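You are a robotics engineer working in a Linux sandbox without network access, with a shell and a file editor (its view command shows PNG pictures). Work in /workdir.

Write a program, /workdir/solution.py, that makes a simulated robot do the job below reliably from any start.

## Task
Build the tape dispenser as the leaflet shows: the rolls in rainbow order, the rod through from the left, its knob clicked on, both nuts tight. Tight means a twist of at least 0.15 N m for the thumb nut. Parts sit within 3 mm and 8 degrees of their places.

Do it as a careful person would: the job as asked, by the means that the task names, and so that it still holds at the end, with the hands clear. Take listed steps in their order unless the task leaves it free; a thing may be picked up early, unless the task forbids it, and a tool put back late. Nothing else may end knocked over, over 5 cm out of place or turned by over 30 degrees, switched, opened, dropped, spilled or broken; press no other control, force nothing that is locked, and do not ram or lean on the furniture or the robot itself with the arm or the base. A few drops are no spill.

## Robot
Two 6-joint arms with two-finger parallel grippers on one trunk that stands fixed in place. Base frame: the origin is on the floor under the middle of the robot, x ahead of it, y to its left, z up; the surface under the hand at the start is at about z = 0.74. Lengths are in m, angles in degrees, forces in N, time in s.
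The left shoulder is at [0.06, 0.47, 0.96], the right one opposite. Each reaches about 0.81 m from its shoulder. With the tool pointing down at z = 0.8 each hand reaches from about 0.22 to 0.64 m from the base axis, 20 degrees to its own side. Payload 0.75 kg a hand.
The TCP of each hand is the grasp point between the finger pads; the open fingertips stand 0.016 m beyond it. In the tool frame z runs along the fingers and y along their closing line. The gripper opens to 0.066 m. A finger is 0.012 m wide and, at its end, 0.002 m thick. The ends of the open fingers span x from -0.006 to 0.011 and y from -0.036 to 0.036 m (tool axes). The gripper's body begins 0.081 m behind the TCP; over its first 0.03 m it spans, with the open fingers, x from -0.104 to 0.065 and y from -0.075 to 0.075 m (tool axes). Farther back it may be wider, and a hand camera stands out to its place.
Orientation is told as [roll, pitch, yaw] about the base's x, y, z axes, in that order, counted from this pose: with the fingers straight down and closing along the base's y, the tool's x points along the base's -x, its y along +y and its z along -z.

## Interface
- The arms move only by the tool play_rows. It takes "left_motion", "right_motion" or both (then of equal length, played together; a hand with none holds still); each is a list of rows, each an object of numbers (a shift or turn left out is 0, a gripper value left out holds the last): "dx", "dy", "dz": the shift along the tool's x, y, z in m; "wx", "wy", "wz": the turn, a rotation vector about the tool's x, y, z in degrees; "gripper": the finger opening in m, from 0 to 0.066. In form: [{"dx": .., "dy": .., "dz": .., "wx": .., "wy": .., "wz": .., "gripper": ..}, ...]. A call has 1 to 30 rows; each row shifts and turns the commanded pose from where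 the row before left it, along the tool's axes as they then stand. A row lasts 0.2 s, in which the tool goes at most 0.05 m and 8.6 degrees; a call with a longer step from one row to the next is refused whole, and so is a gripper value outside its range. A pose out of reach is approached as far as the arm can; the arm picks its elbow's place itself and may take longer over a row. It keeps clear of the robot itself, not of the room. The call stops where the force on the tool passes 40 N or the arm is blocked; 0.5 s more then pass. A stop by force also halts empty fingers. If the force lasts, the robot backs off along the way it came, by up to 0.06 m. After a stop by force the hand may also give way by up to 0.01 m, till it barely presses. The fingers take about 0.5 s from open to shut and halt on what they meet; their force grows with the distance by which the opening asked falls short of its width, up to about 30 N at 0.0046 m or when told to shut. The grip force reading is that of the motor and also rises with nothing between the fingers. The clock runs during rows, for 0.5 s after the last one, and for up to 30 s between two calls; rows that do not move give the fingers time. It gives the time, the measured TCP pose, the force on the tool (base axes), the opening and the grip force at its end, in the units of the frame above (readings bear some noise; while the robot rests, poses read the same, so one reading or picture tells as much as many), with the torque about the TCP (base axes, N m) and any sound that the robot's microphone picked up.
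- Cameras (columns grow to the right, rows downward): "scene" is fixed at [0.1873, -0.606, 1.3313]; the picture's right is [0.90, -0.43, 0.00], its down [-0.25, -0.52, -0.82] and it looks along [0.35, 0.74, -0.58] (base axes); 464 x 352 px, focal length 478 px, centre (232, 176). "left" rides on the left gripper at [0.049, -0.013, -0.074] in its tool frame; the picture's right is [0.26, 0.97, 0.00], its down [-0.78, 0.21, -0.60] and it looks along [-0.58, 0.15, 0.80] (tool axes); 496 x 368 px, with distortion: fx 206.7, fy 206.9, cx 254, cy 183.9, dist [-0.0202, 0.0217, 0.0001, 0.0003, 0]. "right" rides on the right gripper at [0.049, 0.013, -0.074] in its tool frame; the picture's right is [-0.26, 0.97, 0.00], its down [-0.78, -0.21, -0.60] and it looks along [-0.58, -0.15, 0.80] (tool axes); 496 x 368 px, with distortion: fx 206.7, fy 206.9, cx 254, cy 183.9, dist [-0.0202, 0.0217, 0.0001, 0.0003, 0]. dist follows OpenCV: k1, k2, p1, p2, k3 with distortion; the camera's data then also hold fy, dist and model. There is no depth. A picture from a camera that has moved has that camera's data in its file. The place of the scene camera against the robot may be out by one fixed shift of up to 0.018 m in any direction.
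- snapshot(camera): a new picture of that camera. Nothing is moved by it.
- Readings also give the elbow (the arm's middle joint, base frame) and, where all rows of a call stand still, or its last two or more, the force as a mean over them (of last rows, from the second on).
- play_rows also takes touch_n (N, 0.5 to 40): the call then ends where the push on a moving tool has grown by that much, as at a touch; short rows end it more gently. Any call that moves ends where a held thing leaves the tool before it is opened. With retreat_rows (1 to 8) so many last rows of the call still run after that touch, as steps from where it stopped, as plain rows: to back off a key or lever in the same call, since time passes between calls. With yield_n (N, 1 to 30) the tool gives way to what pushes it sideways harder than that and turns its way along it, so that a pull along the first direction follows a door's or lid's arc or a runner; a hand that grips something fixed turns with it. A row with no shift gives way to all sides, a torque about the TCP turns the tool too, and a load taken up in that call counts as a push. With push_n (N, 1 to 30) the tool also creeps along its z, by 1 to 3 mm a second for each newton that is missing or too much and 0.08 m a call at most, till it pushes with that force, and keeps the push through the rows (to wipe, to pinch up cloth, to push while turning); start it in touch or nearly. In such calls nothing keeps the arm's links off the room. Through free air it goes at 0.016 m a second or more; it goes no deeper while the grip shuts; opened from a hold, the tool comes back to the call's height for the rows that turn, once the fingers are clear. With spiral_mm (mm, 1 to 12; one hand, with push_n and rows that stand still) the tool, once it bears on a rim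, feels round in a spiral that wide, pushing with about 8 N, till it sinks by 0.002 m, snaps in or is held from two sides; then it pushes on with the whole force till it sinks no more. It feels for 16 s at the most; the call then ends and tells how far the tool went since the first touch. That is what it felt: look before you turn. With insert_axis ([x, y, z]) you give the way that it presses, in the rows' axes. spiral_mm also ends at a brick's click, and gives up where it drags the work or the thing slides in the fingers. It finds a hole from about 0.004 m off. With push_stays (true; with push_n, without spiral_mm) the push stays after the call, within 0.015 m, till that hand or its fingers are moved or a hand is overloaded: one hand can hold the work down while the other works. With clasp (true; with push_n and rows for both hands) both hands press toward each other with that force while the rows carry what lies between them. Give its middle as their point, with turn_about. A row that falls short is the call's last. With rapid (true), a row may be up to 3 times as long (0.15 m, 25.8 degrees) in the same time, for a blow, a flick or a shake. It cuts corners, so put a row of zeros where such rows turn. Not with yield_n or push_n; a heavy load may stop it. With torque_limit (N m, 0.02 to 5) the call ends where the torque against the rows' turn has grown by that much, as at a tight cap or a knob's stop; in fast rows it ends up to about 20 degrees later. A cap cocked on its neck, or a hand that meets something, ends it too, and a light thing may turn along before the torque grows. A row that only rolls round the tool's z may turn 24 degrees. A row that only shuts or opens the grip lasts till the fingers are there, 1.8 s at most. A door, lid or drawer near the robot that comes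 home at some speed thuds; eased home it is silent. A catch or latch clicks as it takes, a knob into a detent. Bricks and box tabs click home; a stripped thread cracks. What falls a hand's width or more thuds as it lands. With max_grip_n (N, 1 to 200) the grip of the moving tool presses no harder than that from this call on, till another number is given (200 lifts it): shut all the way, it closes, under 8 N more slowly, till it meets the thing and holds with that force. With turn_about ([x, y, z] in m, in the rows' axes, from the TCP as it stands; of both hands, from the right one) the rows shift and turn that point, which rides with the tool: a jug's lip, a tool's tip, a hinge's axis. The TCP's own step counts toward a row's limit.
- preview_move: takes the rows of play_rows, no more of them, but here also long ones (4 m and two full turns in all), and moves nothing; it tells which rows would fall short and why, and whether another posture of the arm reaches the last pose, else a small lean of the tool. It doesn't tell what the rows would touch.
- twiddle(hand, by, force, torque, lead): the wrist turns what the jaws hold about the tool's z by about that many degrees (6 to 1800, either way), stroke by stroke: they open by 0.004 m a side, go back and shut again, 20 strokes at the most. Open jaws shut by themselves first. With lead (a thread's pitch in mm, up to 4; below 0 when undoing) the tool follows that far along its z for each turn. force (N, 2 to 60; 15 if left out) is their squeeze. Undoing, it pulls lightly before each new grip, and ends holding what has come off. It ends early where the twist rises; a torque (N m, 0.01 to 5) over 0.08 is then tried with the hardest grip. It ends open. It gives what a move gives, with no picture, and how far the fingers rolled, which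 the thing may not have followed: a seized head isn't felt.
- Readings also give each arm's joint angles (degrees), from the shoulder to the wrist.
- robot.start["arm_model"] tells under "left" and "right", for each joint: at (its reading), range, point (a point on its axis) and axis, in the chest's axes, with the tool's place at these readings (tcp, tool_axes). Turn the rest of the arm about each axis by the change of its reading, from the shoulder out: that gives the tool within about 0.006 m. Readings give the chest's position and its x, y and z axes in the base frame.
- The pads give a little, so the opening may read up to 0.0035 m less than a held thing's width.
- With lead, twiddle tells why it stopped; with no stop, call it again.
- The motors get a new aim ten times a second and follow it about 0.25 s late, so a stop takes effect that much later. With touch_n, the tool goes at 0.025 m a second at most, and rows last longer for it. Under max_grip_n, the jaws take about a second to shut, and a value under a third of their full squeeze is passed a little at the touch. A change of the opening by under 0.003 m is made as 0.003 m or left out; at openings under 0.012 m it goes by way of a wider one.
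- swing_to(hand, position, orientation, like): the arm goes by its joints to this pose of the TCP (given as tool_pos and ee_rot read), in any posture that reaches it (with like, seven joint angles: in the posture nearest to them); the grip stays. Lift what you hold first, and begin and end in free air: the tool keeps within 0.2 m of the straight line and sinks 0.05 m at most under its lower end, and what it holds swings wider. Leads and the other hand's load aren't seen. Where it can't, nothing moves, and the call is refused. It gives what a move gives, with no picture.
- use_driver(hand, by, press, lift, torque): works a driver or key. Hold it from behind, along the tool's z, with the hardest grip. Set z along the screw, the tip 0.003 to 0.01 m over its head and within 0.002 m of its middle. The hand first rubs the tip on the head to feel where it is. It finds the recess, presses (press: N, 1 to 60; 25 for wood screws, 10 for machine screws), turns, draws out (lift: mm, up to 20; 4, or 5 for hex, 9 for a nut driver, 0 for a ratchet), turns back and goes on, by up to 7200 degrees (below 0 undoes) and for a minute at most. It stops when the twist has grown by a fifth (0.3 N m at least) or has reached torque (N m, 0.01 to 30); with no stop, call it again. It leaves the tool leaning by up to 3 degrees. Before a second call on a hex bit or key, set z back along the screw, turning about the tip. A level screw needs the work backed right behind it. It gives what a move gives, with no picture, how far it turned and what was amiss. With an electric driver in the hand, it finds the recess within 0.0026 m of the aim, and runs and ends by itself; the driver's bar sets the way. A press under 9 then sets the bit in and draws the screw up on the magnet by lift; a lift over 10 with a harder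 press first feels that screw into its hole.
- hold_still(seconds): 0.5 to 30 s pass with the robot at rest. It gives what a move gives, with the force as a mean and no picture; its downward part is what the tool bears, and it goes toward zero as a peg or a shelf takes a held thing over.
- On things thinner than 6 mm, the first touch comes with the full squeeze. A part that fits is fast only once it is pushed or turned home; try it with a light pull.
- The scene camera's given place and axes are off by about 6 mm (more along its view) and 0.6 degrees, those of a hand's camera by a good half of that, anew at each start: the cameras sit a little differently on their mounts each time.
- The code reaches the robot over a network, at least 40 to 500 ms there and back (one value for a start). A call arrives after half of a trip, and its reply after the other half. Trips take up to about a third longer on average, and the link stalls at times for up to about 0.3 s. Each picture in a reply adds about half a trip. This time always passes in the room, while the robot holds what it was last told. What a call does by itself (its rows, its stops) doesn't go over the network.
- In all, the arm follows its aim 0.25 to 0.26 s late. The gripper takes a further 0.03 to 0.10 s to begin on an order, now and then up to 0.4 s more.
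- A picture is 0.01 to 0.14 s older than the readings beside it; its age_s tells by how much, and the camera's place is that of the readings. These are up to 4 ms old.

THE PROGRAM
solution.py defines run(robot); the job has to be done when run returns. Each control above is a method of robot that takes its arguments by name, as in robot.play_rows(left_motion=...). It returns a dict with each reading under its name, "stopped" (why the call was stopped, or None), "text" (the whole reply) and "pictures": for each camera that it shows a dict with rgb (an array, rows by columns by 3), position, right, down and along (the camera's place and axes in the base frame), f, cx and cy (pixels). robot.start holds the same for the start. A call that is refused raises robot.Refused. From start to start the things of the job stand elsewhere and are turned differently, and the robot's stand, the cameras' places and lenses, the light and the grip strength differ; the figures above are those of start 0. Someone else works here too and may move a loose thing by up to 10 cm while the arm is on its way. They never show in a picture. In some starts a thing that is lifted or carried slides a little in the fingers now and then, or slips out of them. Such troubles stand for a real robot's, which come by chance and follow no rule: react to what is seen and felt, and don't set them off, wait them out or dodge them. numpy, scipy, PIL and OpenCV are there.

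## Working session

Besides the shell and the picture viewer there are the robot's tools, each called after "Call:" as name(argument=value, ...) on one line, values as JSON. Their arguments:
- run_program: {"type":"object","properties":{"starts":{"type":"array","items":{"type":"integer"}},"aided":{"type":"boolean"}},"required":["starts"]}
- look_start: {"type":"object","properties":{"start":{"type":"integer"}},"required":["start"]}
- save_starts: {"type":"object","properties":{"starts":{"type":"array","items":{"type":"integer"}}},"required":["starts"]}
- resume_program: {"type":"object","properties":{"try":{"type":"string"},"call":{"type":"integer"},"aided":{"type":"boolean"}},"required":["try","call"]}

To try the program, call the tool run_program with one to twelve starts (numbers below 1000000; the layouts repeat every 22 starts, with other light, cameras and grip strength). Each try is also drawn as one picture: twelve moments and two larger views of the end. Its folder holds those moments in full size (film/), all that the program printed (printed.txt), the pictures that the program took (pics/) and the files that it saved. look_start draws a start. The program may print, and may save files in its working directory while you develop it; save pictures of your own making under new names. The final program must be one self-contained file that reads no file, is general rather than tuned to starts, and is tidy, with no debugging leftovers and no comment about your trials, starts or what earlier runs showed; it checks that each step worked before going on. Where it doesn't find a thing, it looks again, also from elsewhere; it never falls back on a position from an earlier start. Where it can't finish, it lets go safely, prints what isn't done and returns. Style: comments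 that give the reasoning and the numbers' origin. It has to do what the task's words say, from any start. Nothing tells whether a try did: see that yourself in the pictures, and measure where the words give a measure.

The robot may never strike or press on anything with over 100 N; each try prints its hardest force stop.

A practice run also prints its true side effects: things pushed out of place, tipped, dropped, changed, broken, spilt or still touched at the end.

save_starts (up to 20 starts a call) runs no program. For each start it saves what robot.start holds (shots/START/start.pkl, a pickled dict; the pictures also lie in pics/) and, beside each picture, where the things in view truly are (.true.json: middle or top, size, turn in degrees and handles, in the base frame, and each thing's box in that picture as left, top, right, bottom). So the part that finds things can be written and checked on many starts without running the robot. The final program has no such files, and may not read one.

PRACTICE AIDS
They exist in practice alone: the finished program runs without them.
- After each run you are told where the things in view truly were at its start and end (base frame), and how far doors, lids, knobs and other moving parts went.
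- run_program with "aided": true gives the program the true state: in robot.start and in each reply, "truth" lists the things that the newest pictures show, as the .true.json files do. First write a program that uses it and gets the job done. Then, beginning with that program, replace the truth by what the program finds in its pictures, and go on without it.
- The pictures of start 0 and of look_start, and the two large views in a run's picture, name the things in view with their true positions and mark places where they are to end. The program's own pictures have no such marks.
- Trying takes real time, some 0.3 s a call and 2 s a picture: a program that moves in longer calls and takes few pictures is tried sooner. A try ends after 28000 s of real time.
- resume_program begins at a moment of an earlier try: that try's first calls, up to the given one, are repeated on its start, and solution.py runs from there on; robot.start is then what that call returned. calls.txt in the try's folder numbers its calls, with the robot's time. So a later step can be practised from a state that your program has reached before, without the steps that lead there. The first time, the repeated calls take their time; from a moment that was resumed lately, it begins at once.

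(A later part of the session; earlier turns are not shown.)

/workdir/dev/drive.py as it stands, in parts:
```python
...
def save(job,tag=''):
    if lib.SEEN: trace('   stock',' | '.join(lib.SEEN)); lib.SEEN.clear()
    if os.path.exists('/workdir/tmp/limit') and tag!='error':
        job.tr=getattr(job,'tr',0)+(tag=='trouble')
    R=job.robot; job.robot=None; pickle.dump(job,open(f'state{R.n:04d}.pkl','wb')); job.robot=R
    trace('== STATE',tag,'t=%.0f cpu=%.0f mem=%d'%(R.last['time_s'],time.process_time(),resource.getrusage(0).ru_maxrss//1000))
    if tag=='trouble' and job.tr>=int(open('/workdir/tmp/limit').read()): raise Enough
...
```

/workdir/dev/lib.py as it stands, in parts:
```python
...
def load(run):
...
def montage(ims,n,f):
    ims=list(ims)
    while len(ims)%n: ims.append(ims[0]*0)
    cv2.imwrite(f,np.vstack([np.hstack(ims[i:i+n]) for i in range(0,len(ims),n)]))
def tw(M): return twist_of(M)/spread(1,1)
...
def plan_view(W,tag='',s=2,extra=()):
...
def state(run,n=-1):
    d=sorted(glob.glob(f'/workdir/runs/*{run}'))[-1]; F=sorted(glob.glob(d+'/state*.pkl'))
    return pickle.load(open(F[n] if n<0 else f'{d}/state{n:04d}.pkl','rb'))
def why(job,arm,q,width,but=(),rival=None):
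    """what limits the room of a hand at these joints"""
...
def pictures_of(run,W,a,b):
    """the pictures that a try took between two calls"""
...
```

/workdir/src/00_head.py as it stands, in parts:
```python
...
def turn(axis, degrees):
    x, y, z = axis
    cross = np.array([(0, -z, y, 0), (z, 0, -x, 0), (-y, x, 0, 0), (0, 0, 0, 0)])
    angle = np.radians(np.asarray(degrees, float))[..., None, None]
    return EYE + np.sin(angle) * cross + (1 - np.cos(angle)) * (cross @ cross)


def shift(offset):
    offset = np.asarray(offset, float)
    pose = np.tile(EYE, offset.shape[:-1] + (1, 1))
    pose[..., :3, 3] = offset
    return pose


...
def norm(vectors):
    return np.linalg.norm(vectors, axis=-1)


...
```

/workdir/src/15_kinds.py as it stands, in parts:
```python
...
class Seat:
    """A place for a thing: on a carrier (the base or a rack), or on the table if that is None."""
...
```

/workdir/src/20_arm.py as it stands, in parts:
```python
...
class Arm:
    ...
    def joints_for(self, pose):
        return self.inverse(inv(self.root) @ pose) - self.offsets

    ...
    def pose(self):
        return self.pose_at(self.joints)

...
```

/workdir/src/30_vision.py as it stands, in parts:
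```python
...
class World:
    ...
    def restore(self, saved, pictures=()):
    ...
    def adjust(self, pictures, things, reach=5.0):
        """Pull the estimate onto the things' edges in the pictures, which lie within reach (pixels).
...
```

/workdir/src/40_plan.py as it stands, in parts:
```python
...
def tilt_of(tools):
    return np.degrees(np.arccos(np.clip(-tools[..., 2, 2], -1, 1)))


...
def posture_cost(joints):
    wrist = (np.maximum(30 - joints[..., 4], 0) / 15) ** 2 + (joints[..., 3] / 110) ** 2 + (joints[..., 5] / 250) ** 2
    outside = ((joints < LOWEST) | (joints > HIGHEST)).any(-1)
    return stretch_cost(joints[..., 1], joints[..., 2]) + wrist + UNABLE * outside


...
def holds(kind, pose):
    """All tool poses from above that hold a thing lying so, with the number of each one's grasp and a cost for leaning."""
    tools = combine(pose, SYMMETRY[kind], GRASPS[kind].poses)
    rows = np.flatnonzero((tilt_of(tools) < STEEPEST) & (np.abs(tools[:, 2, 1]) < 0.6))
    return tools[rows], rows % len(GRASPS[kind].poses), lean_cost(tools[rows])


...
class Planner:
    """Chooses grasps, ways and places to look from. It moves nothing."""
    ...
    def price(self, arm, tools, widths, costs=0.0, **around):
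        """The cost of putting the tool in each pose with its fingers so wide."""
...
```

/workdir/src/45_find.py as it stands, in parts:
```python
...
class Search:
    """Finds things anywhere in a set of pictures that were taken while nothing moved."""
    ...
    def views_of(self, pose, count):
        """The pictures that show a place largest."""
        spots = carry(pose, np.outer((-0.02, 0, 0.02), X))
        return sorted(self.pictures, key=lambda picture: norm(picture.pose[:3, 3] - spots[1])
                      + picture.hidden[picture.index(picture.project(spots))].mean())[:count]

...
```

```bash
cd /workdir && grep -h "STATE survey" runs/018_start*/out.txt /dev/null -H | sed 's/runs.//; s/.out.txt//; s/ ==.*//' | tr '\n' ' '; cat > tmp/c.py <<'E'
import sys,re; sys.path.insert(0,'/workdir/dev')
from lib import *
for s,n in ((7,513),(7,594),(13,305),(13,435),(19,450),(9,370),(2,694),(11,266)):
    run=f'018_start{s}'; F=[int(f[-8:-4]) for f in glob.glob(f'runs/{run}/state*')]; n=min(F,key=lambda f:abs(f-n))
    J=state(run,n); W=J.world; P=pictures_of(run,W,n-44,n+1); S=Search(W,P); saved=W.save(); out=[]
    for kind in ('roll','divider','end plate'):
        for local in SEATS[kind,'base']:
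            W.restore(saved,P); seat=Seat(J.base,local); there=[t for t in W.all(kind) if seat.has(t,7,15)]
            t=there[0] if there else max(W.all(kind),key=lambda t:norm(t.pose[:3,3]-J.base.pose[:3,3]))
            W.set(t,seat.pose,ANYHOW/4,J.base); sh,c=W.adjust(S.views_of(t.pose,10),[t],6)[t]
            out.append('%s%.2f'%('+' if there else '-',sh))
        out.append('|')
    print(run,n,' '.join(out))
E
python tmp/c.py; tail -30 tmp/d1.txt | cut -c1-220; ./v 19 50 404
```

```text
018_start0:#46 018_start0:#160 018_start0:#225 018_start11:#46 018_start11:#192 018_start11:#266 018_start12:#46 018_start12:#679 018_start12:#722 018_start13:#46 018_start13:#305 018_start13:#435 018_start19:#46 018_start19:#196 018_start19:#451 018_start2:#46 018_start2:#694 018_start2:#753 018_start7:#46 018_start7:#513 018_start7:#594 018_start9:#46 018_start9:#143 018_start9:#372 018_start7 513 +0.75 +0.86 +0.81 +0.94 +0.87 +0.89 | +0.72 -0.37 +0.68 +0.79 +0.71 | -0.31 -0.34 |
018_start7 594 +0.77 +0.81 +0.78 +0.84 +0.81 +0.89 | +0.80 -0.40 +0.85 +0.84 +0.69 | -0.32 -0.25 |
018_start13 305 +0.82 +0.88 +0.86 +0.87 +0.79 +0.88 | +0.84 -0.45 -0.43 -0.45 -0.38 | -0.39 -0.35 |
018_start13 435 +0.75 +0.77 +0.84 +0.80 +0.86 +0.87 | +0.82 +0.78 +0.84 +0.81 -0.47 | -0.36 -0.34 |
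018_start19 451 +0.82 +0.88 +0.87 +0.84 +0.79 +0.82 | -0.50 +0.89 -0.44 -0.45 -0.37 | -0.33 -0.27 |
018_start9 372 +0.85 +0.83 +0.83 +0.88 +0.83 +0.84 | -0.35 -0.38 -0.41 -0.44 -0.41 | -0.33 -0.34 |
018_start2 694 +0.98 +0.93 +0.92 +0.88 +0.83 +0.88 | +0.86 +0.74 +0.72 +0.72 +0.61 | +0.84 +0.84 |
018_start11 266 +0.88 -0.39 +0.93 +0.88 +0.86 -0.34 | -0.40 -0.43 -0.48 -0.46 -0.33 | -0.31 -0.25 |
0 [285.9 145.9 -93.1] 14 rol:l1 l0 l0 l0 l1 l1 div:l0 l0 l0 l0 l0 end:l0 l0 rod:l2 kno:r11 bar:l0 nut:r8>M>l0 r1 5+2s 223
1 [285.6 -61.5 243.2] 30 rol:l2 l0 l1 l1 l10 l10>R>l1 div:l5 l3 l2 l1 l1 end:l7>B>r1 l0 rod:l2 kno:r8 bar:l3 nut:r1 r0 4+2s 223
2 [269.2 97.6 -90.2] 20 rol:l0 l4 l1 l0 l2 l1 div:l1 l1 l0 l0 l0 end:r0 l0 rod:l2 kno:r6 bar:l7 nut:r2 r0 4+1s 223
3 [272.1 52.1 -80.7] 18 rol:l0 l0 l0 l1 l7 l6 div:l0 l0 l0 l0 l0 end:l0 l0 rod:l3 kno:r7 bar:l5 nut:r3 r2 5+2s 223
4 [287.3 -154.0 -118.1] 43 rol:r2 l3 r4 l2 l9>R>r2 l7 div:r19 l6 l4 r2 r1 end:l2 r0 rod:l3 kno:r6 bar:l6 nut:r0 r0 4+2s 223
5 [264.9 163.4 -99.5] 24 rol:l0 l1 l0 l3 l6 l0 div:l0 l0 l0 l0 l0 end:l0 l0 rod:l2 kno:r10 bar:l3 nut:r8>M>l0 r2 5+2s 233
6 [352.8 -48.3 -94.5] 65 rol:l2 l3 l0 l1 l1 r1000 div:r7 l5 l3 l2 l1 end:r8 l0 rod:l2 kno:l12>M>r2 bar:l3 nut:r3 r3 5+2s 244
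7 [291.9 -75.7 249.4] 31 rol:l2 l1 l0 l2 l11>R>l1 l8>R>l1 div:l4 r4 l3 l2 l1 end:r1 l0 rod:l2 kno:l13>M>r1 bar:l2 nut:r2 r0 4+3s 244
8 [396.3 -224.8 -63.8] 31 rol:r1 r0 r0 l8 l9>R>r1 r4 div:r1 r0 r0 r0 r0 end:r2 r0 rod:l5 kno:r6 bar:r0 nut:r1 4+2s 244
9 [360.3 -39.0 -117.4] 22 rol:l1 l1 l0 l2 l2 l5 div:l3 l3 l2 l2 l1 end:r1 l0 rod:l2 kno:r9 bar:l2 nut:r3 r1 5+1s 244
10 [274.6 -9.0 -98.8] 74 rol:l1 l0 l1 l1 l1 l7 div:l2 l1 l0 l0 l0 end:r1 l0 rod:l8 kno:l17>M>r1 bar:l1000 nut:r4 r1 5+3s 244
11 [276.9 -44.7 -89.6] 31 rol:l1 l3 r1 r2 r1 l7 div:r2 l1 l1 r1 l0 end:r0 l0 rod:r12>M>l1 kno:r5 bar:r5 nut:r0 r0 6+3s 244
12 [282.3 -56.5 -82.5] 37 rol:l1 l5 l2 l2 l1 l6 div:r3 r2 l2 l1 l0 end:r1 l0 rod:l3 kno:r9 bar:l11>M>l0 nut:r1 r0 4+2s 244
13 [278.6 80.5 -84.1] 18 rol:l0 l0 l0 l1 l5 l6 div:l0 l0 l0 l0 l0 end:l0 l0 rod:l2 kno:r8 bar:l5 nut:r2 r1 5+1s 244
14 [293.2 -72.9 254.0] 31 rol:l2 l1 l0 l2 l10>R>l1 l2 div:r8 l4 l3 l2 l1 end:l7>B>r1 l0 rod:l2 kno:r11 bar:l2 nut:r4 r1 6+2s 244
15 [273.6 -191.2 -101.6] 76 rol:l7 l8>B>r0 r2 l3 r3 l16>M>r11 div:r16 r15 r2 r0 r0 end:l8 r0 rod:l3 kno:r7 bar:l12>M>r1 nut:r0 r0 5+4s 244
16 [298.1 -134.8 -114.9] 56 rol:l4 r3 l7 l6>B>r0 l1 l9 div:l13>B>r5 l7 l5 l4 r1 end:l1 r0 rod:l4 kno:r13 bar:l10 nut:r1 r0 5+2s 244
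17 [271.8 131.9 263.4] 15 rol:l0 l3 l0 l2 l1 l4 div:l0 l0 l0 l0 l0 end:l0 l0 rod:l2 kno:r7 bar:l1 nut:r9>M>l1 r1 5+2s 244
18 [269.4 43.8 -84.0] 19 rol:l0 l1 l1 l0 l5 l6 div:l0 l0 l0 l0 l0 end:l1 l0 rod:l2 kno:r9 bar:l5 nut:r1 r1 5+2s 244
19 [268.0 164.7 -103.4] 19 rol:l0 l0 l2 l0 l1 l1 div:l2 l1 l0 l0 l0 end:l1 l0 rod:l2 kno:r10 bar:l1 nut:r6>M>l0 r2 4+2s 244
20 [277.0 38.9 274.7] 19 rol:l0 l3 l1 l1 l6 l6 div:l1 l1 l0 l0 l0 end:r1 l0 rod:l3 kno:r7 bar:l0 nut:r3 r1 5+2s 244
21 [268.1 -56.8 277.1] 23 rol:l1 l0 l1 l1 l6 l5 div:r3 r2 l2 l1 l0 end:r1 l0 rod:l3 kno:r9 bar:r2 nut:r1 r0 5+1s 244
```

View /workdir/tmp/a.png

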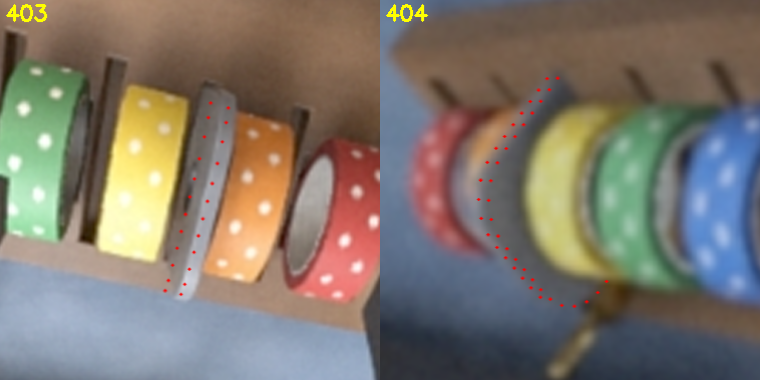

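```bash
cd /workdir && cat tmp/d.py; python - <<'E'
import sys; sys.path.insert(0,'/workdir/dev')
from lib import *
ims=[]
for s,pl in ((6,(352.8,-48.3,-94.5)),(10,(274.6,-9,-98.8)),(15,(273.6,-191.2,-101.6)),(4,(287.3,-154,-118.1)),(16,(298.1,-134.8,-114.9)),(8,(396.3,-224.8,-63.8))):
    W=pickle.load(open(f'tmp/f{s}.pkl','rb')); W=W[0] if isinstance(W,tuple) else W
    B=shift((pl[0]*MM,pl[1]*MM,TABLE))@turn(Z,pl[2])
    ims.append(plan_view(W,str(s),2.2,[(SHAPES['base'],B,(0,255,255))]))
montage(ims,3,'tmp/a.png')
E
```

```text
import sys; sys.path.insert(0,'/workdir/dev')
import lib
from lib import *
import resource
lib.trace=lambda *a:print(f1(a[1]*(1e3,1e3,1)),'%.0f'%a[3],end=' ')
for s in map(int,sys.argv[1:]):
    W,P=pickle.load(open(f'tmp/f{s}.pkl','rb')); pl=Planner(W); t=time.time(); print(s,end=' ')
    base=W.all('base')[0]; base.local=Station(pl).best_way()[-1]; t1=time.time()
    for kind in ('roll','divider','end plate','rod','knob','bar','nut'):
        print(kind[:3],end=':')
        for _ in range(12):
            seats=[x for x in free_seats(W,kind) if x.carrier is base] if _==0 else seats
            things=W.all(kind) if _==0 else things
            if not things: break
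            if kind=='roll': th=things[0]; seat=Seat(base,SEATS['roll','base'][th.number])
            else: th,seat=pl.pairing(things,seats); seats.remove(seat)
            things.remove(th)
            for n in range(3):
                c,arm,tool,w,place=pl.transfer(th,seat); print('%s%.0f%s'%(arm.name[0],c,' ' if place is seat else '>'+(place.carrier.kind[0] if place.carrier else 'm').upper()+'>'),end='')
                W.set(th,place.pose,ANYHOW,place.carrier)
                if place is seat: break
    print('%.0f+%.0fs'%(t1-t,time.time()-t1),resource.getrusage(0).ru_maxrss//1000,flush=True)
```

View /workdir/tmp/a.png

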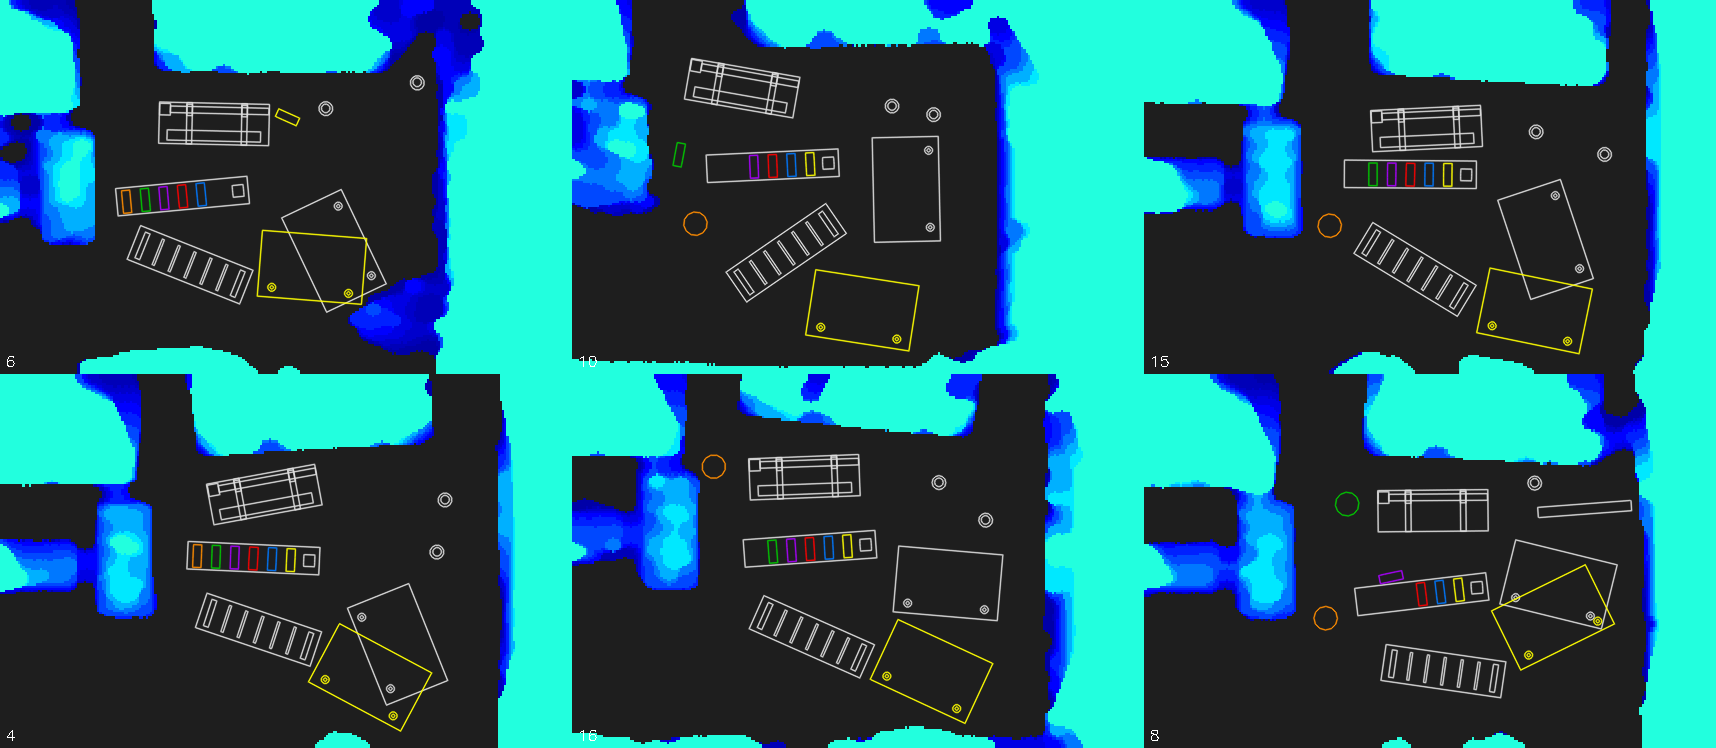

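```bash
cd /workdir && cat >> dev/lib.py <<'E'
def explain(W,t,n=4):
    """the best-reaching tool poses on a thing, and what is in their way"""
    class J: pass
    J.world=W; J.arms=W.arms; J.planner=Planner(W)
    for a in W.arms:
        tools,num,c=holds(t.kind,t.pose); q=a.joints_for(tools); w=GRASPS[t.kind].widths[num]+PLAY
        full=J.planner.price(a,tools,w,c,but=[t]); pc=posture_cost(q)+c
        for k in np.argsort(full+pc)[:n]: print(a.name[0],'grasp',num[k],'w%.0f tilt %.0f'%(w[k]/MM-9,tilt_of(tools[k])),'cost %.1f/%.1f'%(full[k],pc[k]),why(J,a,q[k],w[k],[t],[(BEAM,mm(-900))]))
E
python - <<'E'
import sys; sys.path.insert(0,'/workdir/dev')
from lib import *
W,P=pickle.load(open('tmp/f6.pkl','rb')); t=[t for t in W.all('roll') if t.name[0]=='y'][0]; print(tw(t.pose)); explain(W,t)
W,P=pickle.load(open('tmp/f15.pkl','rb')); t=[t for t in W.all('roll') if t.name[0]=='o'][0]; print(tw(t.pose)); explain(W,t,2)
for t in W.all('roll'): print(t.name,end=' ')
t=W.all('roll')[-1]; print(tw(t.pose)); explain(W,t,3)
print(W.arms[0].shoulder)
E
```

```text
[625.60  -3.87 761.26  -0.43  -3.15 155.82]
l grasp 11 w42 tilt 57 cost 1005.3/1005.3 [41.1 66.9 51.0 -33.8 6.4 60.1] roll rack 6.3, rest 1.3, knob 4.8, rod -3.0, bar -2.8, table 5.4
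l grasp 10 w42 tilt 57 cost 1005.5/1005.5 [41.3 66.8 52.0 -40.4 5.8 -113.1] roll rack -6.1, rest 1.3, knob -5.2, rod -3.0, bar -4.9, table -7.7
l grasp 3 w42 tilt 2 cost 2000.0/2000.0 [40.4 77.5 11.2 0.1 91.8 16.6] roll rack 2.6, knob 8.6
l grasp 2 w42 tilt 2 cost 2000.0/2000.0 [40.4 77.5 11.2 0.1 91.8 16.6] roll rack 2.6, knob 8.6
r grasp 1 w15 tilt 2 cost 2000.0/2000.0 [39.9 76.6 11.2 -1.8 91.0 -25.6] 
r grasp 0 w15 tilt 2 cost 2000.0/2000.0 [39.9 76.6 11.2 -1.8 91.0 -25.6] 
r grasp 1 w15 tilt 8 cost 2000.0/2000.0 [41.2 76.9 11.2 -6.1 99.7 -24.6] 
r grasp 0 w15 tilt 8 cost 2000.0/2000.0 [41.2 76.9 11.2 -6.1 99.7 -24.6] 
[428.49 181.19 748.22   7.79  90.09  -7.35]
l grasp 14 w42 tilt 0 cost 0.0/0.0 [39.3 40.2 89.5 -4.3 53.6 -0.4] 
l grasp 15 w42 tilt 0 cost 0.0/0.0 [39.3 40.2 89.5 -4.3 53.6 -0.4] 
r grasp 15 w42 tilt 0 cost 2000.0/2000.0 [60.0 78.5 11.3 2.5 92.5 -0.6] plate rack -7.4, divider -4.5
r grasp 14 w42 tilt 0 cost 2000.0/2000.0 [60.0 78.5 11.3 2.5 92.5 -0.6] plate rack -7.4, divider -4.5
green roll violet roll yellow roll red roll blue roll orange roll [428.49 181.19 748.22   7.79  90.09  -7.35]
l grasp 14 w42 tilt 0 cost 0.0/0.0 [39.3 40.2 89.5 -4.3 53.6 -0.4] 
l grasp 15 w42 tilt 0 cost 0.0/0.0 [39.3 40.2 89.5 -4.3 53.6 -0.4] 
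l grasp 15 w42 tilt 0 cost 0.0/0.0 [39.2 40.2 89.5 -4.3 53.6 9.6] 
r grasp 15 w42 tilt 0 cost 2000.0/2000.0 [60.0 78.5 11.3 2.5 92.5 -0.6] plate rack -7.4, divider -4.5
r grasp 14 w42 tilt 0 cost 2000.0/2000.0 [60.0 78.5 11.3 2.5 92.5 -0.6] plate rack -7.4, divider -4.5
r grasp 14 w42 tilt 0 cost 2000.0/2000.0 [60.0 78.5 11.3 2.5 92.5 9.4] plate rack -7.4, divider -4.1
[ 0.06  0.47  0.96]
```

```bash
cd /workdir && wc -l src/*.py && cat solution.py && cat ed.py
```

```text
   116 src/00_head.py
   232 src/10_shapes.py
   112 src/15_kinds.py
   100 src/20_arm.py
   353 src/30_vision.py
   269 src/40_plan.py
   281 src/45_find.py
   105 src/47_station.py
   141 src/50_motion.py
   194 src/55_handle.py
   337 src/60_job.py
  2240 total
import sys; sys.path.insert(0,'/workdir/dev')
from drive import *
@guard
def run(robot):
    job=begin(robot)
    job.build(); save(job,'done')
def edit(f,*pairs):
    import glob
    f=glob.glob(f'/workdir/src/{f}*')[0] if '/' not in f else f
    s=open(f).read()
    for a,b in zip(pairs[::2],pairs[1::2]):
        if isinstance(a,tuple):
            i=s.index(a[0]); j=s.index(a[1],i+1) if a[1] else len(s); s=s[:i]+b+s[j:]
        else:
            assert a in s,'missing: '+a
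            s=s.replace(a,b)
    open(f,'w').write(s)
```

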